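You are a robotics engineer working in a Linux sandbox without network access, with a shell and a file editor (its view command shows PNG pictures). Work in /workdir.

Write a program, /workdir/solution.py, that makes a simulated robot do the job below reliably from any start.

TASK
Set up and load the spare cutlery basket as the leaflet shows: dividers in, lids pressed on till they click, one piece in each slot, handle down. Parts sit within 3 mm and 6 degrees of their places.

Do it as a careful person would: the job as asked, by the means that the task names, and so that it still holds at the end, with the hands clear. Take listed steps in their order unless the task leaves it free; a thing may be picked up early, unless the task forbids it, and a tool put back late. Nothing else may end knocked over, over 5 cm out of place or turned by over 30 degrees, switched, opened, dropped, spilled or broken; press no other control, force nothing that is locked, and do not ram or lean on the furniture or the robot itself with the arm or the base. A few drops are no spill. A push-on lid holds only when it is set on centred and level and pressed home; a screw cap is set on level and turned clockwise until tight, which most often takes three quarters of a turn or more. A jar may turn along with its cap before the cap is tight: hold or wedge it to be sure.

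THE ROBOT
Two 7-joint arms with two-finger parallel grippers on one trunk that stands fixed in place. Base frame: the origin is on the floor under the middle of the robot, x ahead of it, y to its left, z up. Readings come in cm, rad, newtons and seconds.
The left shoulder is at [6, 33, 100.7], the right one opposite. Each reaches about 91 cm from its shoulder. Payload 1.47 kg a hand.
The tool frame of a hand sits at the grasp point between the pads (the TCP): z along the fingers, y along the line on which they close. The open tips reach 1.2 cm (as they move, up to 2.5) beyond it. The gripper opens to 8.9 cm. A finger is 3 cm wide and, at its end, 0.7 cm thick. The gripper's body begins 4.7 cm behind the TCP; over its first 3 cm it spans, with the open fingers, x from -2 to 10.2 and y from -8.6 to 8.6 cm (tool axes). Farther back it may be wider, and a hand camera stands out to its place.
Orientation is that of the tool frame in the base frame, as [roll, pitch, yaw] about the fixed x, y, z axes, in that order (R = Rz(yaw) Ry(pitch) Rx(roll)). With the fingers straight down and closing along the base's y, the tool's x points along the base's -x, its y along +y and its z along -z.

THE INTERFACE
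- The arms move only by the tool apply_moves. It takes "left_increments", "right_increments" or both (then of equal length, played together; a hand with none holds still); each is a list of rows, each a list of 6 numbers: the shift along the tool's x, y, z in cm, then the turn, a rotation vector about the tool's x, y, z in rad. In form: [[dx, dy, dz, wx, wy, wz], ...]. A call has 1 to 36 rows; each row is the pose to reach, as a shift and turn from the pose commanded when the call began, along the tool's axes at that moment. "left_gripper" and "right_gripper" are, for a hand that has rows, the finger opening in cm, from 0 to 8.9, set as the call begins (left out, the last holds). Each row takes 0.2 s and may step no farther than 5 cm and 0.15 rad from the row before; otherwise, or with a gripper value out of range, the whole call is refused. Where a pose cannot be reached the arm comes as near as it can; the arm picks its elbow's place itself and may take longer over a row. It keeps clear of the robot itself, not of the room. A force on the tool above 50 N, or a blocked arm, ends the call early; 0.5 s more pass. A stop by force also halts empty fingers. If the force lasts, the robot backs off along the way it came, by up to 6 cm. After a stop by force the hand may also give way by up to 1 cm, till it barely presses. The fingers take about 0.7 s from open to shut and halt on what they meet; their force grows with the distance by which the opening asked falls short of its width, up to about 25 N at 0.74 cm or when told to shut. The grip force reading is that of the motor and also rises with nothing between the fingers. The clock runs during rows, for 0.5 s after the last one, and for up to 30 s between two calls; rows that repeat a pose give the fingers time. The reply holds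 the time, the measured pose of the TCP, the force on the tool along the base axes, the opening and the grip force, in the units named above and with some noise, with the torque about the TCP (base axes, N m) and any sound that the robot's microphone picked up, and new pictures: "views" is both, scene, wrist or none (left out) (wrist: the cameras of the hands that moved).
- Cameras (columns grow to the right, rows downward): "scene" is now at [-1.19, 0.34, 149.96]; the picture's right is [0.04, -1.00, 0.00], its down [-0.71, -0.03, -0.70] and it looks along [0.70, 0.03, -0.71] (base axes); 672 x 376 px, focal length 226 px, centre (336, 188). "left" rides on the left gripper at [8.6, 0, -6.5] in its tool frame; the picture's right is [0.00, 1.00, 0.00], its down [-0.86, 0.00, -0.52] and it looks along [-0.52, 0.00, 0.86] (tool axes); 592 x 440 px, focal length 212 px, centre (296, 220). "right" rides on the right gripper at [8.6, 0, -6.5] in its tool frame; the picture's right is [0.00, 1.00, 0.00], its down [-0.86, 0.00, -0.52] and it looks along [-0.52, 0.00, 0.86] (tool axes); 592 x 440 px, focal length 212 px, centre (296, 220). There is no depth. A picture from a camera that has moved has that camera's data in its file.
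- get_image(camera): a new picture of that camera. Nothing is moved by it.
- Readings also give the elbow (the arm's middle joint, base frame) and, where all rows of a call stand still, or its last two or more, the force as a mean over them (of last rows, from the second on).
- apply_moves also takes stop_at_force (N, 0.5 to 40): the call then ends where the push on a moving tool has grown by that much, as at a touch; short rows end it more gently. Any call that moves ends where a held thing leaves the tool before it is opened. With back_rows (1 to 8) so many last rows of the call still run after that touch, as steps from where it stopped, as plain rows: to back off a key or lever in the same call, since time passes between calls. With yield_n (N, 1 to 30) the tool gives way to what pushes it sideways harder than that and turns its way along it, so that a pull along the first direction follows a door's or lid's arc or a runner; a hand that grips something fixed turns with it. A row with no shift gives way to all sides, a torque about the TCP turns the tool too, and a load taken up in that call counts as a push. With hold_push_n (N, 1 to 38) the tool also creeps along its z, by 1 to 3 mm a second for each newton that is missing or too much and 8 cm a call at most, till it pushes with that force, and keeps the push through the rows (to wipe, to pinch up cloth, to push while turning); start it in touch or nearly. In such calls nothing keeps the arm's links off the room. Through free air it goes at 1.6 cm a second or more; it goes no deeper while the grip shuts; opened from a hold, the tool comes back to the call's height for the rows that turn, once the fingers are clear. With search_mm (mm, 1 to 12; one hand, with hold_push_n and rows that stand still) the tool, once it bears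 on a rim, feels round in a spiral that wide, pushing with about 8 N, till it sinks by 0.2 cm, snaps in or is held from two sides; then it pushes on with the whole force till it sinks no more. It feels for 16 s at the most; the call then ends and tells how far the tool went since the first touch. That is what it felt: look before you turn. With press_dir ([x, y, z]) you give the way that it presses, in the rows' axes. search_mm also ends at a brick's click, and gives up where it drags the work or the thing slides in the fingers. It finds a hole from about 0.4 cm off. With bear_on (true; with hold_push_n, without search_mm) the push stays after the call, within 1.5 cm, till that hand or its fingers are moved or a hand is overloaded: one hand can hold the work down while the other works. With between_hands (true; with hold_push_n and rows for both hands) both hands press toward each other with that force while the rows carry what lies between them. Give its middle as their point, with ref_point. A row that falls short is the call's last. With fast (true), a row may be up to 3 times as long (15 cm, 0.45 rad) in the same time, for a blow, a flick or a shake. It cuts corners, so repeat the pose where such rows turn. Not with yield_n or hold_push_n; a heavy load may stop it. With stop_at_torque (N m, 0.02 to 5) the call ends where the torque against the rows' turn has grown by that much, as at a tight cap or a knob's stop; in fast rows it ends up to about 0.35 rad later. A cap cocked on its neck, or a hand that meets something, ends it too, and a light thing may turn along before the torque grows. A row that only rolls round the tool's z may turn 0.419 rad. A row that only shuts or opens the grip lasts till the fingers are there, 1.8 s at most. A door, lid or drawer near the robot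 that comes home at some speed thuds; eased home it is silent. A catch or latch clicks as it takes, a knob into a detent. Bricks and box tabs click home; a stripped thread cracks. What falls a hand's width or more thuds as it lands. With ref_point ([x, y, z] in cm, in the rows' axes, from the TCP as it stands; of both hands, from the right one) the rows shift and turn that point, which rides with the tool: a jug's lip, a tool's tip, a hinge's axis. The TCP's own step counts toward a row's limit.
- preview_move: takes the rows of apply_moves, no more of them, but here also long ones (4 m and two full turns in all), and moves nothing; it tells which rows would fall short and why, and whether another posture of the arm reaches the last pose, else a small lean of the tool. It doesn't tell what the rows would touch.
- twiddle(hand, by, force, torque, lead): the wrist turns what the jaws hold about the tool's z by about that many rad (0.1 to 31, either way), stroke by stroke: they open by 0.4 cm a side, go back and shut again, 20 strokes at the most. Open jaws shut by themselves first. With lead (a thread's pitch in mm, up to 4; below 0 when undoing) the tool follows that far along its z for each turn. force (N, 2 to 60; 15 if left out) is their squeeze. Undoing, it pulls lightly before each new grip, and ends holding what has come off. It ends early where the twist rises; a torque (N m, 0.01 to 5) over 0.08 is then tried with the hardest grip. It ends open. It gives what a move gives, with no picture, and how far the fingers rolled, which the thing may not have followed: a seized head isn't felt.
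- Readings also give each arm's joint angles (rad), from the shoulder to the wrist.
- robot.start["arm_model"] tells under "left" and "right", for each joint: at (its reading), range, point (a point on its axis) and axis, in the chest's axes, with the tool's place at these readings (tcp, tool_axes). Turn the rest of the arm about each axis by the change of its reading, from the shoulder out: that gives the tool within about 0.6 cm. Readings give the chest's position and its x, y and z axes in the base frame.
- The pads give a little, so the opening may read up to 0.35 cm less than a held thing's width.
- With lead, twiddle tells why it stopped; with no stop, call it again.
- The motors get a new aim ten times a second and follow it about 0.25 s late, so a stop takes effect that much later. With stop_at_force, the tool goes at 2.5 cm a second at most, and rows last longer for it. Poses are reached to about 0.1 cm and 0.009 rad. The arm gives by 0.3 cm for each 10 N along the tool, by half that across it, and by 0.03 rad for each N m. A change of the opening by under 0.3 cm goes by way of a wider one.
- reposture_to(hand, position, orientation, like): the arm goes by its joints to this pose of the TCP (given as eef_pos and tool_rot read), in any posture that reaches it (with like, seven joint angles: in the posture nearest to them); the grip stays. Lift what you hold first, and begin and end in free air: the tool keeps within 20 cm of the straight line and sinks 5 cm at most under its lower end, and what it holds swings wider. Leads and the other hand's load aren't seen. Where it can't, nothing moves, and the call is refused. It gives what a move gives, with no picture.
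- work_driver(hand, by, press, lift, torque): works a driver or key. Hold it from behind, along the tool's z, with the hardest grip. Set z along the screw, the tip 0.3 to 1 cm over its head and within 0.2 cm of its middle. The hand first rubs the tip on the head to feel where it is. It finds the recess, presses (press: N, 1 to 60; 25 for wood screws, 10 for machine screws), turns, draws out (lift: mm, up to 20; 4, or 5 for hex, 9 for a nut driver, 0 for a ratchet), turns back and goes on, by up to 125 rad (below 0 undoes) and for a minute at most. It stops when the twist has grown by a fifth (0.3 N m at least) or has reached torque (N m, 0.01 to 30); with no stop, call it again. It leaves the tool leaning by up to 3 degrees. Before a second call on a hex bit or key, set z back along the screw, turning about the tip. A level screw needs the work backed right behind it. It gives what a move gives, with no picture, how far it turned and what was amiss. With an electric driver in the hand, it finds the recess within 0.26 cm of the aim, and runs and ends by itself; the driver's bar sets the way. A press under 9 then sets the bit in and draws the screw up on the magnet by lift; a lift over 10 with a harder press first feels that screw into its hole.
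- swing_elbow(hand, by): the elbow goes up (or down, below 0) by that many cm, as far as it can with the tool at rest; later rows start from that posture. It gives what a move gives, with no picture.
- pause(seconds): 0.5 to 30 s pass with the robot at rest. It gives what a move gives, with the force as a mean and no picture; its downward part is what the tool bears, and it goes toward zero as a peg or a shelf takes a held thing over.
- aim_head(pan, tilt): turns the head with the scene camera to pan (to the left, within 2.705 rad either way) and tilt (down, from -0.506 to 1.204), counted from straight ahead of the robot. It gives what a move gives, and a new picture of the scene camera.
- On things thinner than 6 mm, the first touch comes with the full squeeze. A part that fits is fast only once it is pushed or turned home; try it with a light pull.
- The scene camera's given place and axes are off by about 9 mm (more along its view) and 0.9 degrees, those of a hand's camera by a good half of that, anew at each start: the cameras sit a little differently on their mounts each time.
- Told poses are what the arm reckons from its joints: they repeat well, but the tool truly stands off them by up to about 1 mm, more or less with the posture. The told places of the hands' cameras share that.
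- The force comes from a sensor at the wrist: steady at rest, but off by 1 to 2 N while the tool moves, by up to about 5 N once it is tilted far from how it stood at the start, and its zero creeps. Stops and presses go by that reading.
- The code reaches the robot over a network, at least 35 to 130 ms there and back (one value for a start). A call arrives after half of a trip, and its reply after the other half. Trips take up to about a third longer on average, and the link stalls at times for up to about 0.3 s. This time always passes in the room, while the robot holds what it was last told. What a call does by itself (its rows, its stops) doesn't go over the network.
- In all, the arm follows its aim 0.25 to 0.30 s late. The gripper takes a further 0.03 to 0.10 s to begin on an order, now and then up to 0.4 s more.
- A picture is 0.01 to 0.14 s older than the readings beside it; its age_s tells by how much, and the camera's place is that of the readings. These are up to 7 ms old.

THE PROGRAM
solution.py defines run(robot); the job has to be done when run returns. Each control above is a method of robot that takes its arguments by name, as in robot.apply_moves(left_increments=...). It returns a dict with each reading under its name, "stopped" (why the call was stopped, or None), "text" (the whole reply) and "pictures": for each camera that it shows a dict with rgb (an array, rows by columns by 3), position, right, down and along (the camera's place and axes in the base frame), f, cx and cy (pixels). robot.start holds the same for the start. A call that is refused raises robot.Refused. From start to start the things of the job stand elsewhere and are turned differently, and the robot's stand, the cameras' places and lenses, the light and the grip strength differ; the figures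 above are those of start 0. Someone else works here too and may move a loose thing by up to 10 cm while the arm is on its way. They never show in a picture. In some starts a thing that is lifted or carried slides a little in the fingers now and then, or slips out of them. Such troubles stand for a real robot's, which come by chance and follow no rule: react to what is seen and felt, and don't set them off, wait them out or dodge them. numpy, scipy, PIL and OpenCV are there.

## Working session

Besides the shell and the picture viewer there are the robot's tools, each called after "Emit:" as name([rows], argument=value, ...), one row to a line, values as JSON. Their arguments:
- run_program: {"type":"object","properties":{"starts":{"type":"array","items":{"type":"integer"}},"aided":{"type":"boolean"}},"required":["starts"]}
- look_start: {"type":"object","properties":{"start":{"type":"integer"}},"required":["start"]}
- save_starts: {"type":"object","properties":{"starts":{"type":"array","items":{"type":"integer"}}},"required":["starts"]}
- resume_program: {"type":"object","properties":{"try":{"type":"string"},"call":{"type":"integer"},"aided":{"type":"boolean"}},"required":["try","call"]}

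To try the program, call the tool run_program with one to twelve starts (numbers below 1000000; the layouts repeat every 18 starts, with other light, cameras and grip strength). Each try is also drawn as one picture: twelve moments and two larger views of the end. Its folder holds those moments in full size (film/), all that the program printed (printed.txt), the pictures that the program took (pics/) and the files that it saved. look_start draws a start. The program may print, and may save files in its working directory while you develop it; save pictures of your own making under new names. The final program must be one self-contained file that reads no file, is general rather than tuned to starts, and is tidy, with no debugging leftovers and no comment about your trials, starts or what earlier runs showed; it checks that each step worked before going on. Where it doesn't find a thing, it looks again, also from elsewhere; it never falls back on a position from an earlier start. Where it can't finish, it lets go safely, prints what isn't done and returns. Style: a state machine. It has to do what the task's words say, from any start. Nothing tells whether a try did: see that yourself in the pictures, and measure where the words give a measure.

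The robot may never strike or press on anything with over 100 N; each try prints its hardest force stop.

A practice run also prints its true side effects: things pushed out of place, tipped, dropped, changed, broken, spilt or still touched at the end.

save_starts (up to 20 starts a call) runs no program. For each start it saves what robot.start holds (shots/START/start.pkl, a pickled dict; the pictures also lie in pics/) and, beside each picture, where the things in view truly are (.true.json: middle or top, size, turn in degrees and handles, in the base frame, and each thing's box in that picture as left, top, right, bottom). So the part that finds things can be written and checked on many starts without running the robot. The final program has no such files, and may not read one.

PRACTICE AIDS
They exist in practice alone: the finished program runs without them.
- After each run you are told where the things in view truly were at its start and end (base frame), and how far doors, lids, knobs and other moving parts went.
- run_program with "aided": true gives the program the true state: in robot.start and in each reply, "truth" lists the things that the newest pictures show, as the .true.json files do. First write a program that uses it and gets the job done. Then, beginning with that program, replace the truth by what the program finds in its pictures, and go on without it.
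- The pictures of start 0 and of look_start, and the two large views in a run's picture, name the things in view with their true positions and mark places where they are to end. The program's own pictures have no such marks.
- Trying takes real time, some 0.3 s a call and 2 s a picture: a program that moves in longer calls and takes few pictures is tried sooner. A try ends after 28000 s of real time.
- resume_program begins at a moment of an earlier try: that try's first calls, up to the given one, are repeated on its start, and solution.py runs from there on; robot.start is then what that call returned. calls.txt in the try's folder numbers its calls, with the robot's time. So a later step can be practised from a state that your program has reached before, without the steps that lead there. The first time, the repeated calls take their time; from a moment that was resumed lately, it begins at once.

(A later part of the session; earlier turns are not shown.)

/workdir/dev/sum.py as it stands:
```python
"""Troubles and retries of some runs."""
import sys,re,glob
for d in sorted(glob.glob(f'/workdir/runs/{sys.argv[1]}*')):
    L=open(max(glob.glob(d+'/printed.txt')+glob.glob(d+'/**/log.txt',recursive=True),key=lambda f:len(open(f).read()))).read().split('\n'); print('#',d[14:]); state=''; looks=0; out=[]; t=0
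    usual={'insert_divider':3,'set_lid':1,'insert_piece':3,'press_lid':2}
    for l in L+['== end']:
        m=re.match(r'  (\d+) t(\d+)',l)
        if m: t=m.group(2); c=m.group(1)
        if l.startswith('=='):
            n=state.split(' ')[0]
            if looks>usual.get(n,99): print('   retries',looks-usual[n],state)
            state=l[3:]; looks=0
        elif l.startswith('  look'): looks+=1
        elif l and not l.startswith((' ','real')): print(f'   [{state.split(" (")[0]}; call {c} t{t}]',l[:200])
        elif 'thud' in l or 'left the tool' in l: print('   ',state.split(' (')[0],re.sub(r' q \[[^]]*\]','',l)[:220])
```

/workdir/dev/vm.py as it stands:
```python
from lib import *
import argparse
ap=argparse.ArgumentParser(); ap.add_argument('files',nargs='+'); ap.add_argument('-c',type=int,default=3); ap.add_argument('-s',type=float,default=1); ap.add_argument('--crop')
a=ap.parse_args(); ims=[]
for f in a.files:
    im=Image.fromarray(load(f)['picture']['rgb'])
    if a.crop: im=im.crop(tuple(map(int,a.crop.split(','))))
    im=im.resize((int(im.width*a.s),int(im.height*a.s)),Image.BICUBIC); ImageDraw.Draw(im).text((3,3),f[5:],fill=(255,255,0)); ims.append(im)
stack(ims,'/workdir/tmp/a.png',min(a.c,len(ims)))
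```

Emit:
run_program(starts=[60,61,62,63,64,65,66,67,68,69,70,71], aided=true)

```text
start 60: the program ran to its end; ended at 1212 s after 612 calls; force stops 0; side effects: none; picture: runs/019_start60/film.png
truly, at the start (base frame, cm): basket divider middle [43.0, -0.3, 78.4], turned -90.0 degrees; basket divider middle [43.0, -5.5, 78.4], turned -90.0 degrees; basket divider middle [43.0, -10.7, 78.4], turned -90.0 degrees; dinner fork middle [58.3, 36.0, 76.2], turned -90.0 degrees; dinner fork middle [58.3, 31.6, 76.2], turned -90.0 degrees; dinner fork middle [58.3, 27.2, 76.2], turned -90.0 degrees; soup spoon middle [58.0, 22.4, 76.1], turned -90.0 degrees; soup spoon middle [58.0, 17.3, 76.1], turned -90.0 degrees; soup spoon middle [58.0, 12.2, 76.1], turned -90.0 degrees; cake fork middle [56.1, -23.8, 76.2], turned -90.0 degrees; cake fork middle [56.1, -28.2, 76.2], turned -90.0 degrees; cake fork middle [56.1, -32.6, 76.2], turned -90.0 degrees; coffee spoon middle [55.9, -37.1, 76.2], turned -90.0 degrees; coffee spoon middle [55.9, -41.5, 76.2], turned -90.0 degrees; coffee spoon middle [55.9, -45.9, 76.2], turned -90.0 degrees; slotted lid middle [42.8, 36.3, 75.9], turned 12.0 degrees
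truly, at the end (base frame, cm): basket divider middle [59.5, -1.2, 78.8], turned -90.0 degrees; basket divider middle [59.5, -7.2, 78.8], turned -90.0 degrees; basket divider middle [59.5, -13.2, 78.8], turned -90.0 degrees; dinner fork middle [62.6, 1.7, 85.0], turned -88.0 degrees; dinner fork middle [59.4, 1.8, 85.0], turned -89.0 degrees; dinner fork middle [56.0, 1.7, 85.0], turned -88.0 degrees; soup spoon middle [62.9, -4.2, 84.7], turned -89.0 degrees; soup spoon middle [59.5, -4.2, 84.7], turned -90.0 degrees; soup spoon middle [56.2, -4.2, 84.7], turned -90.0 degrees; cake fork middle [62.6, -10.3, 82.8], turned -90.0 degrees; cake fork middle [59.3, -10.3, 82.8], turned -90.0 degrees; cake fork middle [56.1, -10.3, 82.8], turned -90.0 degrees; coffee spoon middle [62.7, -16.3, 82.6], turned -88.0 degrees; coffee spoon middle [59.3, -16.3, 82.6], turned -90.0 degrees; coffee spoon middle [56.1, -16.3, 82.6], turned -89.0 degrees; slotted lid middle [59.4, 1.8, 83.7], turned -90.0 degrees
551 insert_piece coffee spoon 2: the piece is not seen in its slot
595 insert_piece coffee spoon 3: the piece is not seen in its slot
607 finish The basket is set up and loaded.

start 61: the program ran to its end; ended at 1193 s after 592 calls; force stops 0; side effects: none; picture: runs/019_start61/film.png
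truly, at the start (base frame, cm): basket divider middle [53.0, -0.3, 78.4], turned -90.0 degrees; basket divider middle [53.0, -5.5, 78.4], turned -90.0 degrees; basket divider middle [53.0, -10.7, 78.4], turned -90.0 degrees; dinner fork middle [68.3, 36.0, 76.2], turned -90.0 degrees; dinner fork middle [68.3, 31.6, 76.2], turned -90.0 degrees; dinner fork middle [68.3, 27.2, 76.2], turned -90.0 degrees; soup spoon middle [68.0, 22.4, 76.1], turned -90.0 degrees; soup spoon middle [68.0, 17.3, 76.1], turned -90.0 degrees; soup spoon middle [68.0, 12.2, 76.1], turned -90.0 degrees; cake fork middle [66.1, -23.8, 76.2], turned -90.0 degrees; cake fork middle [66.1, -28.2, 76.2], turned -90.0 degrees; cake fork middle [66.1, -32.6, 76.2], turned -90.0 degrees; coffee spoon middle [65.9, -37.1, 76.2], turned -90.0 degrees; coffee spoon middle [65.9, -41.5, 76.2], turned -90.0 degrees; coffee spoon middle [65.9, -45.9, 76.2], turned -90.0 degrees; slotted lid middle [62.9, 48.4, 75.1], turned -127.0 degrees
truly, at the end (base frame, cm): basket divider middle [69.4, -1.3, 78.8], turned -90.0 degrees; basket divider middle [69.4, -7.3, 78.8], turned -90.0 degrees; basket divider middle [69.4, -13.3, 78.8], turned -90.0 degrees; dinner fork middle [72.6, 1.6, 85.0], turned -87.0 degrees; dinner fork middle [69.4, 1.6, 85.0], turned -86.0 degrees; dinner fork middle [66.0, 1.7, 85.0], turned -90.0 degrees; soup spoon middle [72.8, -4.3, 84.7], turned -90.0 degrees; soup spoon middle [69.6, -4.4, 84.7], turned -90.0 degrees; soup spoon middle [66.2, -4.3, 84.7], turned -90.0 degrees; cake fork middle [72.7, -10.4, 82.8], turned -90.0 degrees; cake fork middle [69.4, -10.4, 82.8], turned -90.0 degrees; cake fork middle [66.0, -10.4, 82.8], turned -89.0 degrees; coffee spoon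 middle [72.7, -16.4, 82.6], turned -90.0 degrees; coffee spoon middle [69.3, -16.3, 82.6], turned -90.0 degrees; coffee spoon middle [66.1, -16.3, 82.6], turned -90.0 degrees; slotted lid middle [69.4, 1.7, 83.7], turned -90.0 degrees
582 insert_piece coffee spoon 3: the piece is not seen in its slot
591 finish The basket is set up and loaded.

start 62: the program ran to its end; ended at 1416 s after 686 calls; force stops 0; side effects: none; picture: runs/019_start62/film.png
truly, at the start (base frame, cm): basket divider middle [48.0, -10.3, 78.4], turned -90.0 degrees; basket divider middle [48.0, -15.5, 78.4], turned -90.0 degrees; basket divider middle [48.0, -20.7, 78.4], turned -90.0 degrees; dinner fork middle [63.3, 26.0, 76.2], turned -90.0 degrees; dinner fork middle [63.3, 21.6, 76.2], turned -90.0 degrees; dinner fork middle [63.3, 17.2, 76.2], turned -90.0 degrees; soup spoon middle [63.0, 12.4, 76.1], turned -90.0 degrees; soup spoon middle [63.0, 7.3, 76.1], turned -90.0 degrees; soup spoon middle [63.0, 2.2, 76.1], turned -90.0 degrees; cake fork middle [61.1, -33.8, 76.2], turned -90.0 degrees; cake fork middle [61.1, -38.2, 76.2], turned -90.0 degrees; cake fork middle [61.1, -42.6, 76.2], turned -90.0 degrees; coffee spoon middle [60.9, -47.1, 76.2], turned -90.0 degrees; coffee spoon middle [60.9, -51.5, 76.2], turned -90.0 degrees; coffee spoon middle [60.9, -55.9, 76.2], turned -90.0 degrees; slotted lid middle [48.3, 28.3, 75.9], turned 174.0 degrees
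truly, at the end (base frame, cm): basket divider middle [64.7, -11.2, 78.8], turned -90.0 degrees; basket divider middle [64.6, -17.2, 78.8], turned -90.0 degrees; basket divider middle [64.6, -23.3, 78.8], turned -90.0 degrees; dinner fork middle [67.8, -8.3, 85.0], turned -89.0 degrees; dinner fork middle [64.6, -8.2, 85.0], turned -90.0 degrees; dinner fork middle [61.2, -8.2, 85.0], turned -90.0 degrees; soup spoon middle [67.9, -14.2, 84.7], turned -90.0 degrees; soup spoon middle [64.8, -14.2, 84.7], turned -90.0 degrees; soup spoon middle [61.4, -14.2, 84.7], turned -91.0 degrees; cake fork middle [67.7, -20.2, 82.8], turned -91.0 degrees; cake fork middle [64.6, -20.3, 82.8], turned -91.0 degrees; cake fork middle [61.1, -20.1, 82.8], turned -90.0 degrees; coffee spoon middle [67.8, -26.2, 82.6], turned -90.0 degrees; coffee spoon middle [64.5, -26.2, 82.6], turned -91.0 degrees; coffee spoon middle [61.2, -26.1, 82.6], turned -91.0 degrees; slotted lid middle [64.6, -8.2, 83.7], turned 90.0 degrees
172 pick lid 4: the fingers did not get hold of the lid
683 finish The basket is set up and loaded.

start 63: the program ran to its end; ended at 1336 s after 655 calls; force stops 0; side effects: none; picture: runs/019_start63/film.png
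truly, at the start (base frame, cm): basket divider middle [58.0, 4.7, 78.4], turned -90.0 degrees; basket divider middle [58.0, -0.5, 78.4], turned -90.0 degrees; basket divider middle [58.0, -5.7, 78.4], turned -90.0 degrees; dinner fork middle [73.3, 41.0, 76.2], turned -90.0 degrees; dinner fork middle [73.3, 36.6, 76.2], turned -90.0 degrees; dinner fork middle [73.3, 32.2, 76.2], turned -90.0 degrees; soup spoon middle [73.0, 27.4, 76.1], turned -90.0 degrees; soup spoon middle [73.0, 22.3, 76.1], turned -90.0 degrees; soup spoon middle [73.0, 17.2, 76.1], turned -90.0 degrees; cake fork middle [71.1, -18.8, 76.2], turned -90.0 degrees; cake fork middle [71.1, -23.2, 76.2], turned -90.0 degrees; cake fork middle [71.1, -27.6, 76.2], turned -90.0 degrees; coffee spoon middle [70.9, -32.1, 76.2], turned -90.0 degrees; coffee spoon middle [70.9, -36.5, 76.2], turned -90.0 degrees; coffee spoon middle [70.9, -40.9, 76.2], turned -90.0 degrees; slotted lid middle [54.6, 43.3, 75.9], turned 130.0 degrees
truly, at the end (base frame, cm): basket divider middle [74.9, 3.4, 78.8], turned 90.0 degrees; basket divider middle [74.9, -2.5, 78.8], turned -90.0 degrees; basket divider middle [75.0, -8.5, 78.8], turned -90.0 degrees; dinner fork middle [78.0, 6.6, 85.0], turned -90.0 degrees; dinner fork middle [74.7, 6.6, 85.0], turned -89.0 degrees; dinner fork middle [71.4, 6.5, 85.0], turned -90.0 degrees; soup spoon middle [78.3, 0.5, 84.7], turned -89.0 degrees; soup spoon middle [75.0, 0.6, 84.7], turned -89.0 degrees; soup spoon middle [71.6, 0.5, 84.7], turned -90.0 degrees; cake fork middle [78.2, -5.5, 82.8], turned -90.0 degrees; cake fork middle [74.9, -5.5, 82.8], turned -89.0 degrees; cake fork middle [71.6, -5.5, 82.8], turned -90.0 degrees; coffee spoon middle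 [78.2, -11.6, 82.6], turned -89.0 degrees; coffee spoon middle [74.9, -11.6, 82.6], turned -84.0 degrees; coffee spoon middle [71.6, -11.5, 82.6], turned -90.0 degrees; slotted lid middle [74.8, 6.5, 83.7], turned 90.0 degrees
33 pick divider 1: the divider is not where it was
652 finish The basket is set up and loaded.

start 64: the program ran to its end; ended at 1285 s after 632 calls; force stops 0; side effects: none; picture: runs/019_start64/film.png
truly, at the start (base frame, cm): basket divider middle [48.0, -5.3, 78.4], turned -90.0 degrees; basket divider middle [48.0, -10.5, 78.4], turned -90.0 degrees; basket divider middle [48.0, -15.7, 78.4], turned -90.0 degrees; dinner fork middle [63.3, 31.0, 76.2], turned -90.0 degrees; dinner fork middle [63.3, 26.6, 76.2], turned -90.0 degrees; dinner fork middle [63.3, 22.2, 76.2], turned -90.0 degrees; soup spoon middle [63.0, 17.4, 76.1], turned -90.0 degrees; soup spoon middle [63.0, 12.3, 76.1], turned -90.0 degrees; soup spoon middle [63.0, 7.2, 76.1], turned -90.0 degrees; cake fork middle [61.1, -28.8, 76.2], turned -90.0 degrees; cake fork middle [61.1, -33.2, 76.2], turned -90.0 degrees; cake fork middle [61.1, -37.6, 76.2], turned -90.0 degrees; coffee spoon middle [60.9, -42.1, 76.2], turned -90.0 degrees; coffee spoon middle [60.9, -46.5, 76.2], turned -90.0 degrees; coffee spoon middle [60.9, -50.9, 76.2], turned -90.0 degrees; slotted lid middle [45.5, 25.0, 75.9], turned 3.0 degrees
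truly, at the end (base frame, cm): basket divider middle [64.5, -6.5, 78.8], turned -90.0 degrees; basket divider middle [64.5, -12.5, 78.8], turned -90.0 degrees; basket divider middle [64.5, -18.5, 78.8], turned -90.0 degrees; dinner fork middle [67.7, -3.4, 85.0], turned -90.0 degrees; dinner fork middle [64.5, -3.4, 85.0], turned -90.0 degrees; dinner fork middle [61.1, -3.4, 85.0], turned -90.0 degrees; soup spoon middle [67.9, -9.4, 84.7], turned -90.0 degrees; soup spoon middle [64.5, -9.4, 84.7], turned -90.0 degrees; soup spoon middle [61.3, -9.4, 84.7], turned -91.0 degrees; cake fork middle [67.7, -15.5, 82.8], turned -90.0 degrees; cake fork middle [64.4, -15.4, 82.8], turned -90.0 degrees; cake fork middle [61.0, -15.4, 82.8], turned -91.0 degrees; coffee spoon middle [67.7, -21.4, 82.6], turned -91.0 degrees; coffee spoon middle [64.4, -21.5, 82.6], turned -89.0 degrees; coffee spoon middle [61.2, -21.4, 82.6], turned -90.0 degrees; slotted lid middle [64.4, -3.5, 83.7], turned -90.0 degrees
164 press_lid lid 3: the left arm was stopped: stopped in row 3 (left hand): the held thing left the tool; the commanded pos
629 finish The basket is set up and loaded.

start 65: the program ran to its end; ended at 1129 s after 543 calls; force stops 0; side effects: none; picture: runs/019_start65/film.png
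truly, at the start (base frame, cm): basket divider middle [48.0, -5.3, 78.4], turned -90.0 degrees; basket divider middle [48.0, -10.5, 78.4], turned -90.0 degrees; basket divider middle [48.0, -15.7, 78.4], turned -90.0 degrees; dinner fork middle [63.3, 31.0, 76.2], turned -90.0 degrees; dinner fork middle [63.3, 26.6, 76.2], turned -90.0 degrees; dinner fork middle [63.3, 22.2, 76.2], turned -90.0 degrees; soup spoon middle [63.0, 17.4, 76.1], turned -90.0 degrees; soup spoon middle [63.0, 12.3, 76.1], turned -90.0 degrees; soup spoon middle [63.0, 7.2, 76.1], turned -90.0 degrees; cake fork middle [61.1, -28.8, 76.2], turned -90.0 degrees; cake fork middle [61.1, -33.2, 76.2], turned -90.0 degrees; cake fork middle [61.1, -37.6, 76.2], turned -90.0 degrees; coffee spoon middle [60.9, -42.1, 76.2], turned -90.0 degrees; coffee spoon middle [60.9, -46.5, 76.2], turned -90.0 degrees; coffee spoon middle [60.9, -50.9, 76.2], turned -90.0 degrees; slotted lid middle [44.2, 27.2, 75.9], turned 47.0 degrees
truly, at the end (base frame, cm): basket divider middle [64.2, -6.4, 78.8], turned -90.0 degrees; basket divider middle [64.3, -12.4, 78.8], turned -90.0 degrees; dinner fork middle [67.5, -3.3, 85.0], turned -90.0 degrees; dinner fork middle [64.3, -3.3, 85.0], turned -90.0 degrees; dinner fork middle [61.0, -3.3, 85.0], turned -90.0 degrees; soup spoon middle [67.9, -9.4, 84.7], turned -90.0 degrees; soup spoon middle [64.5, -9.3, 84.7], turned -90.0 degrees; soup spoon middle [49.7, 0.8, 75.3], turned -4.0 degrees; cake fork middle [61.1, -28.8, 76.2], turned -90.0 degrees; cake fork middle [61.1, -33.2, 76.2], turned -90.0 degrees; cake fork middle [61.1, -37.6, 76.2], turned -90.0 degrees; coffee spoon middle [60.9, -42.1, 76.2], turned -90.0 degrees; coffee spoon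 middle [60.9, -46.5, 76.2], turned -90.0 degrees; coffee spoon middle [60.9, -50.9, 76.2], turned -90.0 degrees; slotted lid middle [64.3, -3.4, 83.7], turned -90.0 degrees; slotted lid middle [64.3, -9.4, 83.8], turned 90.0 degrees
127 pick lid 2: the fingers did not get hold of the lid
400 insert_piece soup spoon 3: the soup spoon does not sit in the fingers as it should
410 pick soup spoon 3: the soup spoon is not where it was
431 pick soup spoon 3: the fingers did not get hold of the soup spoon
453 pick soup spoon 3: the fingers did not get hold of the soup spoon
475 pick soup spoon 3: the fingers did not get hold of the soup spoon
497 pick soup spoon 3: the fingers did not get hold of the soup spoon
518 pick soup spoon 3: the fingers did not get hold of the soup spoon
540 pick soup spoon 3: the fingers did not get hold of the soup spoon
540 finish Not done: soup spoon 3, cake fork 1, cake fork 2, cake fork 3, coffee spoon 1, coffee spoon 2, coffee spoon 3

start 66: the program ran to its end; ended at 1155 s after 572 calls; force stops 0; side effects: none; picture: runs/019_start66/film.png
truly, at the start (base frame, cm): basket divider middle [48.0, 4.7, 78.4], turned -90.0 degrees; basket divider middle [48.0, -0.5, 78.4], turned -90.0 degrees; basket divider middle [48.0, -5.7, 78.4], turned -90.0 degrees; dinner fork middle [63.3, 41.0, 76.2], turned -90.0 degrees; dinner fork middle [63.3, 36.6, 76.2], turned -90.0 degrees; dinner fork middle [63.3, 32.2, 76.2], turned -90.0 degrees; soup spoon middle [63.0, 27.4, 76.1], turned -90.0 degrees; soup spoon middle [63.0, 22.3, 76.1], turned -90.0 degrees; soup spoon middle [63.0, 17.2, 76.1], turned -90.0 degrees; cake fork middle [61.1, -18.8, 76.2], turned -90.0 degrees; cake fork middle [61.1, -23.2,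 76.2], turned -90.0 degrees; cake fork middle [61.1, -27.6, 76.2], turned -90.0 degrees; coffee spoon middle [60.9, -32.1, 76.2], turned -90.0 degrees; coffee spoon middle [60.9, -36.5, 76.2], turned -90.0 degrees; coffee spoon middle [60.9, -40.9, 76.2], turned -90.0 degrees; slotted lid middle [44.0, 44.9, 75.8], turned 46.0 degrees
truly, at the end (base frame, cm): basket divider middle [64.5, 3.4, 78.8], turned -89.0 degrees; basket divider middle [64.5, -2.6, 78.8], turned -90.0 degrees; basket divider middle [64.5, -8.6, 78.8], turned -89.0 degrees; dinner fork middle [67.8, 6.5, 85.0], turned -90.0 degrees; dinner fork middle [64.4, 6.4, 85.0], turned -90.0 degrees; dinner fork middle [61.1, 6.4, 85.0], turned -90.0 degrees; soup spoon middle [67.9, 0.5, 84.7], turned -90.0 degrees; soup spoon middle [64.6, 0.4, 84.7], turned -90.0 degrees; soup spoon middle [61.3, 0.4, 84.7], turned -90.0 degrees; cake fork middle [67.8, -5.6, 82.8], turned -90.0 degrees; cake fork middle [64.3, -5.7, 82.8], turned -90.0 degrees; cake fork middle [61.2, -5.6, 82.8], turned -90.0 degrees; coffee spoon middle [67.9, -11.5, 82.6], turned -90.0 degrees; coffee spoon middle [64.6, -11.6, 82.6], turned -90.0 degrees; coffee spoon middle [61.3, -11.6, 82.6], turned -90.0 degrees; slotted lid middle [64.4, 6.4, 83.7], turned -90.0 degrees
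570 finish The basket is set up and loaded.

start 67: the program ran to its end; ended at 1449 s after 683 calls; force stops 0; side effects: none; picture: runs/019_start67/film.png
truly, at the start (base frame, cm): basket divider middle [43.0, 4.7, 78.4], turned -90.0 degrees; basket divider middle [43.0, -0.5, 78.4], turned -90.0 degrees; basket divider middle [43.0, -5.7, 78.4], turned -90.0 degrees; dinner fork middle [58.3, 41.0, 76.2], turned -90.0 degrees; dinner fork middle [58.3, 36.6, 76.2], turned -90.0 degrees; dinner fork middle [58.3, 32.2, 76.2], turned -90.0 degrees; soup spoon middle [58.0, 27.4, 76.1], turned -90.0 degrees; soup spoon middle [58.0, 22.3, 76.1], turned -90.0 degrees; soup spoon middle [58.0, 17.2, 76.1], turned -90.0 degrees; cake fork middle [56.1, -18.8, 76.2], turned -90.0 degrees; cake fork middle [56.1, -23.2, 76.2], turned -90.0 degrees; cake fork middle [56.1, -27.6, 76.2], turned -90.0 degrees; coffee spoon middle [55.9, -32.1, 76.2], turned -90.0 degrees; coffee spoon middle [55.9, -36.5, 76.2], turned -90.0 degrees; coffee spoon middle [55.9, -40.9, 76.2], turned -90.0 degrees; slotted lid middle [40.5, 35.0, 75.9], turned 3.0 degrees
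truly, at the end (base frame, cm): basket divider middle [59.3, 3.7, 78.8], turned -90.0 degrees; basket divider middle [59.4, -2.3, 78.8], turned -90.0 degrees; basket divider middle [59.5, -8.3, 78.8], turned -90.0 degrees; dinner fork middle [62.6, 6.8, 85.0], turned -90.0 degrees; dinner fork middle [59.4, 6.7, 85.0], turned -90.0 degrees; dinner fork middle [56.0, 6.7, 85.0], turned -89.0 degrees; soup spoon middle [62.8, 0.7, 84.7], turned -90.0 degrees; soup spoon middle [59.5, 0.6, 84.7], turned -88.0 degrees; soup spoon middle [56.2, 0.6, 84.7], turned -90.0 degrees; cake fork middle [62.7, -5.4, 82.8], turned -90.0 degrees; cake fork middle [59.4, -5.3, 82.8], turned -90.0 degrees; cake fork middle [56.1, -5.3, 82.8], turned -90.0 degrees; coffee spoon middle [62.8, -11.4, 82.6], turned -89.0 degrees; coffee spoon middle [59.4, -11.4, 82.6], turned -90.0 degrees; coffee spoon middle [56.2, -11.4, 82.6], turned -90.0 degrees; slotted lid middle [59.3, 6.7, 83.7], turned 90.0 degrees
84 pick divider 3: the part slipped out of the fingers
115 pick divider 3: the fingers met something above the divider
188 pick lid 1: the fingers did not get hold of the lid
681 finish The basket is set up and loaded.

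start 68: the program ran to its end; ended at 1211 s after 594 calls; force stops 0; side effects: none; picture: runs/019_start68/film.png
truly, at the start (base frame, cm): basket divider middle [48.0, 9.7, 78.4], turned -90.0 degrees; basket divider middle [48.0, 4.5, 78.4], turned -90.0 degrees; basket divider middle [48.0, -0.7, 78.4], turned -90.0 degrees; dinner fork middle [63.3, 46.0, 76.2], turned -90.0 degrees; dinner fork middle [63.3, 41.6, 76.2], turned -90.0 degrees; dinner fork middle [63.3, 37.2, 76.2], turned -90.0 degrees; soup spoon middle [63.0, 32.4, 76.1], turned -90.0 degrees; soup spoon middle [63.0, 27.3, 76.1], turned -90.0 degrees; soup spoon middle [63.0, 22.2, 76.1], turned -90.0 degrees; cake fork middle [61.1, -13.8, 76.2], turned -90.0 degrees; cake fork middle [61.1, -18.2, 76.2], turned -90.0 degrees; cake fork middle [61.1, -22.6, 76.2], turned -90.0 degrees; coffee spoon middle [60.9, -27.1, 76.2], turned -90.0 degrees; coffee spoon middle [60.9, -31.5, 76.2], turned -90.0 degrees; coffee spoon middle [60.9, -35.9, 76.2], turned -90.0 degrees; slotted lid middle [43.0, 43.2, 75.9], turned 157.0 degrees
truly, at the end (base frame, cm): basket divider middle [64.7, 8.9, 78.8], turned -90.0 degrees; basket divider middle [64.7, 3.0, 78.8], turned -90.0 degrees; basket divider middle [64.6, -3.0, 78.8], turned -90.0 degrees; dinner fork middle [68.0, 12.0, 85.0], turned -90.0 degrees; dinner fork middle [64.7, 12.0, 85.0], turned -89.0 degrees; dinner fork middle [61.3, 12.0, 85.0], turned -90.0 degrees; soup spoon middle [68.1, 6.0, 84.7], turned -90.0 degrees; soup spoon middle [64.8, 6.0, 84.7], turned -90.0 degrees; soup spoon middle [61.5, 6.0, 84.7], turned -90.0 degrees; cake fork middle [68.0, 0.0, 82.8], turned -91.0 degrees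; cake fork middle [64.7, -0.1, 82.8], turned -89.0 degrees; cake fork middle [61.3, -0.1, 82.8], turned -89.0 degrees; coffee spoon middle [67.9, -6.2, 82.6], turned -90.0 degrees; coffee spoon middle [64.7, -6.0, 82.6], turned -90.0 degrees; coffee spoon middle [61.4, -6.1, 82.6], turned -92.0 degrees; slotted lid middle [64.6, 11.9, 83.7], turned -90.0 degrees
592 finish The basket is set up and loaded.

start 69: the program ran to its end; ended at 1740 s after 777 calls; force stops 0; side effects: none; picture: runs/019_start69/film.png
truly, at the start (base frame, cm): basket divider middle [63.0, -0.3, 78.4], turned -90.0 degrees; basket divider middle [63.0, -5.5, 78.4], turned -90.0 degrees; basket divider middle [63.0, -10.7, 78.4], turned -90.0 degrees; dinner fork middle [78.3, 36.0, 76.2], turned -90.0 degrees; dinner fork middle [78.3, 31.6, 76.2], turned -90.0 degrees; dinner fork middle [78.3, 27.2, 76.2], turned -90.0 degrees; soup spoon middle [78.0, 22.4, 76.1], turned -90.0 degrees; soup spoon middle [78.0, 17.3, 76.1], turned -90.0 degrees; soup spoon middle [78.0, 12.2, 76.1], turned -90.0 degrees; cake fork middle [76.1, -23.8, 76.2], turned -90.0 degrees; cake fork middle [76.1, -28.2, 76.2], turned -90.0 degrees; cake fork middle [76.1, -32.6, 76.2], turned -90.0 degrees; coffee spoon middle [75.9, -37.1, 76.2], turned -90.0 degrees; coffee spoon middle [75.9, -41.5, 76.2], turned -90.0 degrees; coffee spoon middle [75.9, -45.9, 76.2], turned -90.0 degrees; slotted lid middle [56.4, 31.9, 75.9], turned 176.0 degrees
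truly, at the end (base frame, cm): basket divider middle [79.7, -1.5, 78.8], turned -89.0 degrees; basket divider middle [79.8, -13.5, 78.8], turned 90.0 degrees; basket divider middle [79.8, -7.5, 78.8], turned -90.0 degrees; dinner fork middle [79.5, 1.6, 85.0], turned -89.0 degrees; dinner fork middle [76.2, 1.6, 85.0], turned -89.0 degrees; soup spoon middle [83.1, -4.5, 84.7], turned -90.0 degrees; soup spoon middle [79.8, -4.4, 84.7], turned -90.0 degrees; soup spoon middle [76.6, -4.5, 84.7], turned -90.0 degrees; cake fork middle [79.7, -10.4, 82.8], turned -91.0 degrees; cake fork middle [76.4, -10.4, 82.8], turned -90.0 degrees; coffee spoon middle [83.1, -16.4, 82.6], turned 91.0 degrees; coffee spoon middle [79.9, -16.4, 82.6], turned -89.0 degrees; coffee spoon middle [76.6, -16.4, 82.6], turned -89.0 degrees; slotted lid middle [79.6, 1.5, 83.7], turned -89.0 degrees; slotted lid middle [79.6, -4.5, 83.7], turned 90.0 degrees; slotted lid middle [79.7, -10.5, 83.7], turned -90.0 degrees
64 pick divider 2: the part slipped out of the fingers
636 pick coffee spoon 1: the part slipped out of the fingers
776 finish The basket is set up and loaded.

start 70: the program ran to its end; ended at 1194 s after 596 calls; force stops 0; side effects: none; picture: runs/019_start70/film.png
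truly, at the start (base frame, cm): basket divider middle [48.0, -0.3, 78.4], turned -90.0 degrees; basket divider middle [48.0, -5.5, 78.4], turned -90.0 degrees; basket divider middle [48.0, -10.7, 78.4], turned -90.0 degrees; dinner fork middle [63.3, 36.0, 76.2], turned -90.0 degrees; dinner fork middle [63.3, 31.6, 76.2], turned -90.0 degrees; dinner fork middle [63.3, 27.2, 76.2], turned -90.0 degrees; soup spoon middle [63.0, 22.4, 76.1], turned -90.0 degrees; soup spoon middle [63.0, 17.3, 76.1], turned -90.0 degrees; soup spoon middle [63.0, 12.2, 76.1], turned -90.0 degrees; cake fork middle [61.1, -23.8, 76.2], turned -90.0 degrees; cake fork middle [61.1, -28.2, 76.2], turned -90.0 degrees; cake fork middle [61.1, -32.6, 76.2], turned -90.0 degrees; coffee spoon middle [60.9, -37.1, 76.2], turned -90.0 degrees; coffee spoon middle [60.9, -41.5, 76.2], turned -90.0 degrees; coffee spoon middle [60.9, -45.9, 76.2], turned -90.0 degrees; slotted lid middle [46.0, 33.1, 75.9], turned 0.0 degrees
truly, at the end (base frame, cm): basket divider middle [64.8, -0.9, 78.8], turned -90.0 degrees; basket divider middle [64.7, -6.9, 78.8], turned -91.0 degrees; basket divider middle [64.7, -12.9, 78.8], turned -90.0 degrees; dinner fork middle [67.9, 2.1, 85.0], turned -90.0 degrees; dinner fork middle [64.6, 2.2, 85.0], turned -90.0 degrees; dinner fork middle [61.3, 2.1, 85.0], turned -90.0 degrees; soup spoon middle [68.1, -3.9, 84.7], turned -90.0 degrees; soup spoon middle [64.8, -3.9, 84.7], turned -91.0 degrees; soup spoon middle [61.5, -3.8, 84.7], turned -90.0 degrees; cake fork middle [67.8, -9.9, 82.8], turned -91.0 degrees; cake fork middle [64.5, -10.0, 82.8], turned -91.0 degrees; cake fork middle [61.2, -9.8, 82.8], turned -91.0 degrees; coffee spoon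 middle [67.8, -16.0, 82.6], turned -90.0 degrees; coffee spoon middle [64.6, -16.0, 82.6], turned -90.0 degrees; coffee spoon middle [61.3, -15.8, 82.6], turned -91.0 degrees; slotted lid middle [64.7, 2.1, 83.7], turned -90.0 degrees
13 calibrate divider 1: the right camera's pictures of the basket do not agree
593 finish The basket is set up and loaded.

start 71: the program ran to its end; ended at 1352 s after 642 calls; force stops 0; side effects: none; picture: runs/019_start71/film.png
truly, at the start (base frame, cm): basket divider middle [63.0, 9.7, 78.4], turned -90.0 degrees; basket divider middle [63.0, 4.5, 78.4], turned -90.0 degrees; basket divider middle [63.0, -0.7, 78.4], turned -90.0 degrees; dinner fork middle [78.3, 46.0, 76.2], turned -90.0 degrees; dinner fork middle [78.3, 41.6, 76.2], turned -90.0 degrees; dinner fork middle [78.3, 37.2, 76.2], turned -90.0 degrees; soup spoon middle [78.0, 32.4, 76.1], turned -90.0 degrees; soup spoon middle [78.0, 27.3, 76.1], turned -90.0 degrees; soup spoon middle [78.0, 22.2, 76.1], turned -90.0 degrees; cake fork middle [76.1, -13.8, 76.2], turned -90.0 degrees; cake fork middle [76.1, -18.2, 76.2], turned -90.0 degrees; cake fork middle [76.1, -22.6, 76.2], turned -90.0 degrees; coffee spoon middle [75.9, -27.1, 76.2], turned -90.0 degrees; coffee spoon middle [75.9, -31.5, 76.2], turned -90.0 degrees; coffee spoon middle [75.9, -35.9, 76.2], turned -90.0 degrees; slotted lid middle [59.2, 41.7, 75.9], turned -48.0 degrees
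truly, at the end (base frame, cm): basket divider middle [79.7, 8.5, 78.8], turned -90.0 degrees; basket divider middle [79.7, 2.6, 78.8], turned -90.0 degrees; basket divider middle [79.7, -3.4, 78.8], turned -90.0 degrees; dinner fork middle [83.0, 11.6, 85.0], turned -90.0 degrees; dinner fork middle [79.7, 11.6, 85.0], turned -90.0 degrees; dinner fork middle [76.4, 11.6, 85.0], turned -90.0 degrees; soup spoon middle [83.1, 5.5, 84.7], turned -90.0 degrees; soup spoon middle [79.8, 5.6, 84.7], turned -90.0 degrees; soup spoon middle [76.4, 5.6, 84.7], turned -91.0 degrees; cake fork middle [83.0, -0.4, 82.8], turned -91.0 degrees; cake fork middle [79.6, -0.4, 82.8], turned -90.0 degrees; cake fork middle [76.2, -0.4, 82.8], turned -90.0 degrees; coffee spoon middle [82.9, -6.3, 82.6], turned -90.0 degrees; coffee spoon middle [79.6, -6.3, 82.6], turned -90.0 degrees; coffee spoon middle [76.4, -6.3, 82.6], turned -90.0 degrees; slotted lid middle [79.6, 11.6, 83.8], turned -90.0 degrees
639 finish The basket is set up and loaded.
```

```bash
cd /workdir; python3 dev/sum.py 019 | cut -c1-220
```

```text
# 019_start60
   retries 1 insert_piece dinner fork 3 (call 271, cpu 102, real 920)
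   retries 1 insert_piece cake fork 1 (call 407, cpu 146, real 1378)
   [insert_piece coffee spoon 2; call 550 t1092] coffee spoon 2: the piece is not seen in its slot
   [insert_piece coffee spoon 3; call 594 t1178] coffee spoon 3: the piece is not seen in its slot
   [finish ; call 606 t1201] The basket is set up and loaded.
# 019_start61
   retries 1 set_lid lid 2 (call 128, cpu 63, real 511)
   retries 1 insert_piece dinner fork 2 (call 242, cpu 92, real 862)
   [insert_piece coffee spoon 3; call 581 t1171] coffee spoon 3: the piece is not seen in its slot
   [finish ; call 590 t1188] The basket is set up and loaded.
# 019_start62
   [pick lid 4; call 172 t372] lid 4: the fingers did not get hold of the lid
   retries 1 insert_piece dinner fork 1 (call 229, cpu 95, real 844)
   retries 1 insert_piece dinner fork 2 (call 267, cpu 106, real 980)
   [finish ; call 682 t1408] The basket is set up and loaded.
# 019_start63
   [pick divider 1; call 32 t94] divider 1: the divider is not where it was
   retries 4 insert_divider divider 2 (call 97, cpu 89, real 499)
   retries 4 insert_divider divider 3 (call 134, cpu 103, real 618)
   retries 1 set_lid lid 1 (call 170, cpu 115, real 739)
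   retries 1 insert_piece coffee spoon 2 (call 604, cpu 247, real 2078)
   [finish ; call 651 t1329] The basket is set up and loaded.
# 019_start64
    press_lid lid 3   164 t353 l app 4 [63.13, -15.37, 86.56] F [-0.9, 0.0, -0.2] w 2.6 stopped in row 3 (left hand): the held thing left the tool; the commanded pose is now the measured one
   [press_lid lid 3; call 164 t353] lid 3: the left arm was stopped: stopped in row 3 (left hand): the held thing left the tool; the commanded pose is now the measured one
   [finish ; call 628 t1278] The basket is set up and loaded.
# 019_start65
   [pick lid 2; call 127 t278] lid 2: the fingers did not get hold of the lid
   [insert_piece soup spoon 3; call 399 t817] soup spoon 3: the soup spoon does not sit in the fingers as it should
   [pick soup spoon 3; call 409 t839] soup spoon 3: the soup spoon is not where it was
   [pick soup spoon 3; call 431 t883] soup spoon 3: the fingers did not get hold of the soup spoon
   [pick soup spoon 3; call 453 t934] soup spoon 3: the fingers did not get hold of the soup spoon
   [pick soup spoon 3; call 475 t982] soup spoon 3: the fingers did not get hold of the soup spoon
   [pick soup spoon 3; call 497 t1032] soup spoon 3: the fingers did not get hold of the soup spoon
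   [pick soup spoon 3; call 518 t1076] soup spoon 3: the fingers did not get hold of the soup spoon
   [pick soup spoon 3; call 540 t1123] soup spoon 3: the fingers did not get hold of the soup spoon
   [finish soup spoon 3; call 540 t1123] Not done: soup spoon 3, cake fork 1, cake fork 2, cake fork 3, coffee spoon 1, coffee spoon 2, coffee spoon 3
# 019_start66
   retries 1 set_lid lid 1 (call 107, cpu 61, real 468)
   [finish ; call 569 t1149] The basket is set up and loaded.
# 019_start67
   [pick divider 3; call 84 t200] divider 3: the part slipped out of the fingers
   [pick divider 3; call 115 t294] divider 3: the fingers met something above the divider
   [pick lid 1; call 188 t476] lid 1: the fingers did not get hold of the lid
   [finish ; call 680 t1444] The basket is set up and loaded.
# 019_start68
   retries 4 set_lid lid 1 (call 109, cpu 61, real 464)
   [finish ; call 591 t1206] The basket is set up and loaded.
# 019_start69
   [pick divider 2; call 64 t157] divider 2: the part slipped out of the fingers
   [pick coffee spoon 1; call 636 t1436] coffee spoon 1: the part slipped out of the fingers
   [finish ; call 775 t1736] The basket is set up and loaded.
# 019_start70
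   [calibrate divider 1; call 12 t26] divider 1: the right camera's pictures of the basket do not agree
   retries 2 insert_divider divider 1 (call 49, cpu 50, real 288)
   [finish ; call 592 t1188] The basket is set up and loaded.
# 019_start71
   [finish ; call 638 t1345] The basket is set up and loaded.
```

```bash
cd /workdir && python3 dev/tl.py 019_start65 378 432 v | cut -c1-190
```

```text
  378 t780 r rep  [56.31, 7.42, 97.09] F [-0.4, -0.3, -0.2] w 2.8
  379 t782 r app 6 [56.2, 7.32, 87.14] F [-0.3, -0.3, -0.2] w 2.8
     T soup spoon [63.0, 7.2, 76.1] -90.0 90 [75.5, 76.7]
 fit soup spoon share 0.79 at [54.44 7.32 76.06] [ 0.03 -0.83 -179.47]
 fit soup spoon share 0.79 at [62.94 7.4 75.93] [-0.03 0.86 0.53]
 match moved [0. 0. 0.2] [ 0. 0. -0.]
 fit soup spoon share 0.74 at [62.93 7.39 76.25] [-0. -0. 0.56]
  381 t784 r app 3 [56.07, 7.31, 81.22] F [-0.5, -0.4, 0.0] w 2.8
  382 t786 r app 9 [56.08, 7.33, 78.13] F [-0.4, -0.4, 0.1] w 2.8
  383 t787 r app 1 [56.08, 7.33, 78.14] F [-0.4, -0.3, -0.1] w 1.41
  384 t789 r app 6 [56.09, 7.33, 84.16] F [-0.2, -0.2, -0.5] w 1.41
== hand_over soup spoon 3 (call 384
  385 t792 r app 4 [55.99, 7.34, 94.11] F [-0.2, -0.3, -0.7] w 1.41
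  386 t796 r rep  [47.91, -7.35, 83.68] F [-0.1, 0.1, -0.2] w 1.41
  387 t797 l app 1 [34.93, 44.23, 105.32] F [-0.7, -0.1, -0.1] w 4.8
  388 t800 l rep  [47.87, 11.57, 85.56] F [-0.7, 0.3, 0.2] w 4.8
     T soup spoon [48.0, -0.5, 81.6] 0.0 90 [81.0, 82.3]
 HELD soup spoon truth - model [ 0.07 -0.02 -0.19] truth 0.0 90 model [ 0.08 -0.19 89.83]
 HELD soup spoon truth - model [ 0.07 -0.02 -0.19] truth 0.0 90 model [ 0.08 -0.19 89.83]
 match moved [0. 0. 0.] [0. 0. 0.]
 fit soup spoon share 0.79 at [47.9 -0.47 81.88] [ 0.08 -0.34 89.83]
 fit Head share 0.99 at [48.1 -9.91 81.83] [ 0.08 0.22 89.72]
  391 t802 l app 2 [48.24, 10.09, 84.35] F [-0.3, 0.5, 0.0] w 4.8
  392 t804 l app 9 [48.24, 7.18, 82.38] F [-0.6, 0.3, -0.2] w 4.8
  393 t805 l app 1 [48.14, 7.2, 82.36] F [-2.0, 0.9, 0.1] w 3.52
  394 t806 r app 1 [47.92, -7.37, 83.68] F [-0.1, 0.0, 0.3] w 2.8
  395 t808 r app 4 [47.93, -7.8, 90.61] F [0.0, -0.1, 0.0] w 2.8
== insert_piece soup spoon 3 (call 395
  396 t810 r rep  [34.93, -44.27, 105.3] F [0.1, -0.2, -0.4] w 2.8
  397 t812 l app 4 [48.13, 7.26, 92.32] F [-0.6, 0.6, -0.1] w 3.52
  398 t816 l rep  [49.09, -12.26, 108.44] F [-0.5, 0.3, -0.6] w 3.52
  399 t817 l app 4 [49.01, -12.24, 103.48] F [-0.8, 0.2, -0.4] w 3.52
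     T soup spoon [51.5, -10.8, 96.5] -88.0 18 [87.0, 106.1]
 HELD soup spoon truth - model [0.12 0.13 0.16] truth -88.0 18 model [ 145.44 -72.89 -144.2 ]
 match moved [1.2 0. 0. ] [-0. 11. 0.]
 fit soup spoon share 0.35 at [ 49.82 -11.15 97.36] [ 104.9 -79.79 -102.68]
soup spoon 3: the soup spoon does not sit in the fingers as it should
== lay_down soup spoon 3 (call 401
  402 t824 l app 3 [49.03, -12.18, 108.44] F [-0.4, 0.2, -0.2] w 3.52
  403 t827 l rep  [47.89, 5.26, 81.83] F [-0.3, 0.5, -0.2] w 3.76
  404 t828 l app 2 [47.86, 5.21, 79.6] F [-0.8, 0.6, 0.1] w 3.76
  405 t830 l app 17 [47.86, 5.24, 77.64] F [-1.6, 0.7, 1.0] w 0.67 stopped in row 11 (left hand): the force on the tool changed by
  406 t832 l app 1 [47.9, 5.24, 77.65] F [-0.8, 0.2, 0.2] w 4.77
  407 t833 l app 4 [47.9, 5.19, 85.61] F [-0.8, 0.3, 0.0] w 4.77
 plan right [ 47.88 -10.52 75.25 0. 0. 90. ] cost 3.53 (0, np.int64(0), np.False_)
== pick soup spoon 3 (call 407
  408 t837 l rep  [34.94, 44.25, 105.34] F [-0.2, 0.1, 0.1] w 4.77
  409 t839 r rep  [47.86, -7.82, 86.74] F [-0.1, 0.1, 0.5] w 2.8
     T soup spoon [47.8, 0.8, 76.1] -88.0 86 [73.7, 78.6]
 fit soup spoon share 0.61 at [47.31 0.9 76.02] [-0.07 -0. 92.41]
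 fit soup spoon share 0.41 at [47.84 -1.02 75.15] [-0.01 -0.68 92.29]
soup spoon 3: the soup spoon is not where it was
  418 t858 r rep  [38.98, -45.7, 96.86] F [-0.2, -0.2, 0.0] w 0.0
  420 t862 r rep  [38.88, -12.67, 96.82] F [-0.3, -0.4, -0.3] w 0.0
  422 t864 l app 1 [34.95, 44.24, 105.35] F [-0.8, 0.2, 0.4] w 0.0
  423 t868 r rep  [34.91, -44.24, 105.3] F [0.2, -0.3, -0.2] w 0.0
  424 t871 l rep  [38.61, 20.31, 96.8] F [-0.9, -0.1, 0.1] w 0.0
 plan left [47.45 -8.51 76.19 -0. 0.02 87.81] cost 4.87 (0, np.int64(0), np.False_)
== pick soup spoon 3 (call 425
  426 t874 l app 1 [38.61, 20.34, 96.81] F [-0.4, 0.1, 0.1] w 2.8
  427 t877 l rep  [47.53, -5.89, 87.07] F [-0.4, -0.1, 0.4] w 2.8
     T soup spoon [47.8, 0.8, 76.1] -88.0 86 [73.7, 78.6]
 fit soup spoon share 0.61 at [47.47 0.93 76.02] [-0.05 -0.3 92.22]
 fit soup spoon share 0.59 at [47.47 0.93 76.02] [-0.06 -0.25 92.2 ]
 match moved [0. 0. 0.] [0. 0. 0.]
 fit soup spoon share 0.61 at [47.47 0.93 75.97] [-0. 0. 92.21]
  429 t879 l app 4 [47.75, -5.97, 80.92] F [-0.6, 0.1, 0.3] w 2.8
  430 t881 l app 9 [47.73, -5.91, 77.86] F [-0.6, -0.2, -0.1] w 2.8
  431 t883 l app 1 [47.72, -5.94, 77.98] F [-1.2, 0.4, 2.4] w 0.91
soup spoon 3: the fingers did not get hold of the soup spoon
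```

```bash
cd /workdir && ls runs/019_start65/v03[6-9]* runs/019_start65/v04[0-2]*; python3 dev/vm.py runs/019_start65/v0400* runs/019_start65/v036*insert* runs/019_start65/v0428* -c 2
```

```text
runs/019_start65/v0367_insert_piece_r.pkl
runs/019_start65/v0369_insert_piece_r.pkl
runs/019_start65/v0375_insert_piece_r.pkl
runs/019_start65/v0380_pick_r.pkl
runs/019_start65/v0389_hand_over_r.pkl
runs/019_start65/v0390_hand_over_l.pkl
runs/019_start65/v0400_insert_piece_l.pkl
runs/019_start65/v0410_pick_r.pkl
runs/019_start65/v0415_find_basket_r.pkl
runs/019_start65/v0417_inspect_r.pkl
runs/019_start65/v0419_search_r.pkl
runs/019_start65/v0421_search_r.pkl
runs/019_start65/v0425_search_l.pkl
runs/019_start65/v0428_pick_l.pkl
```

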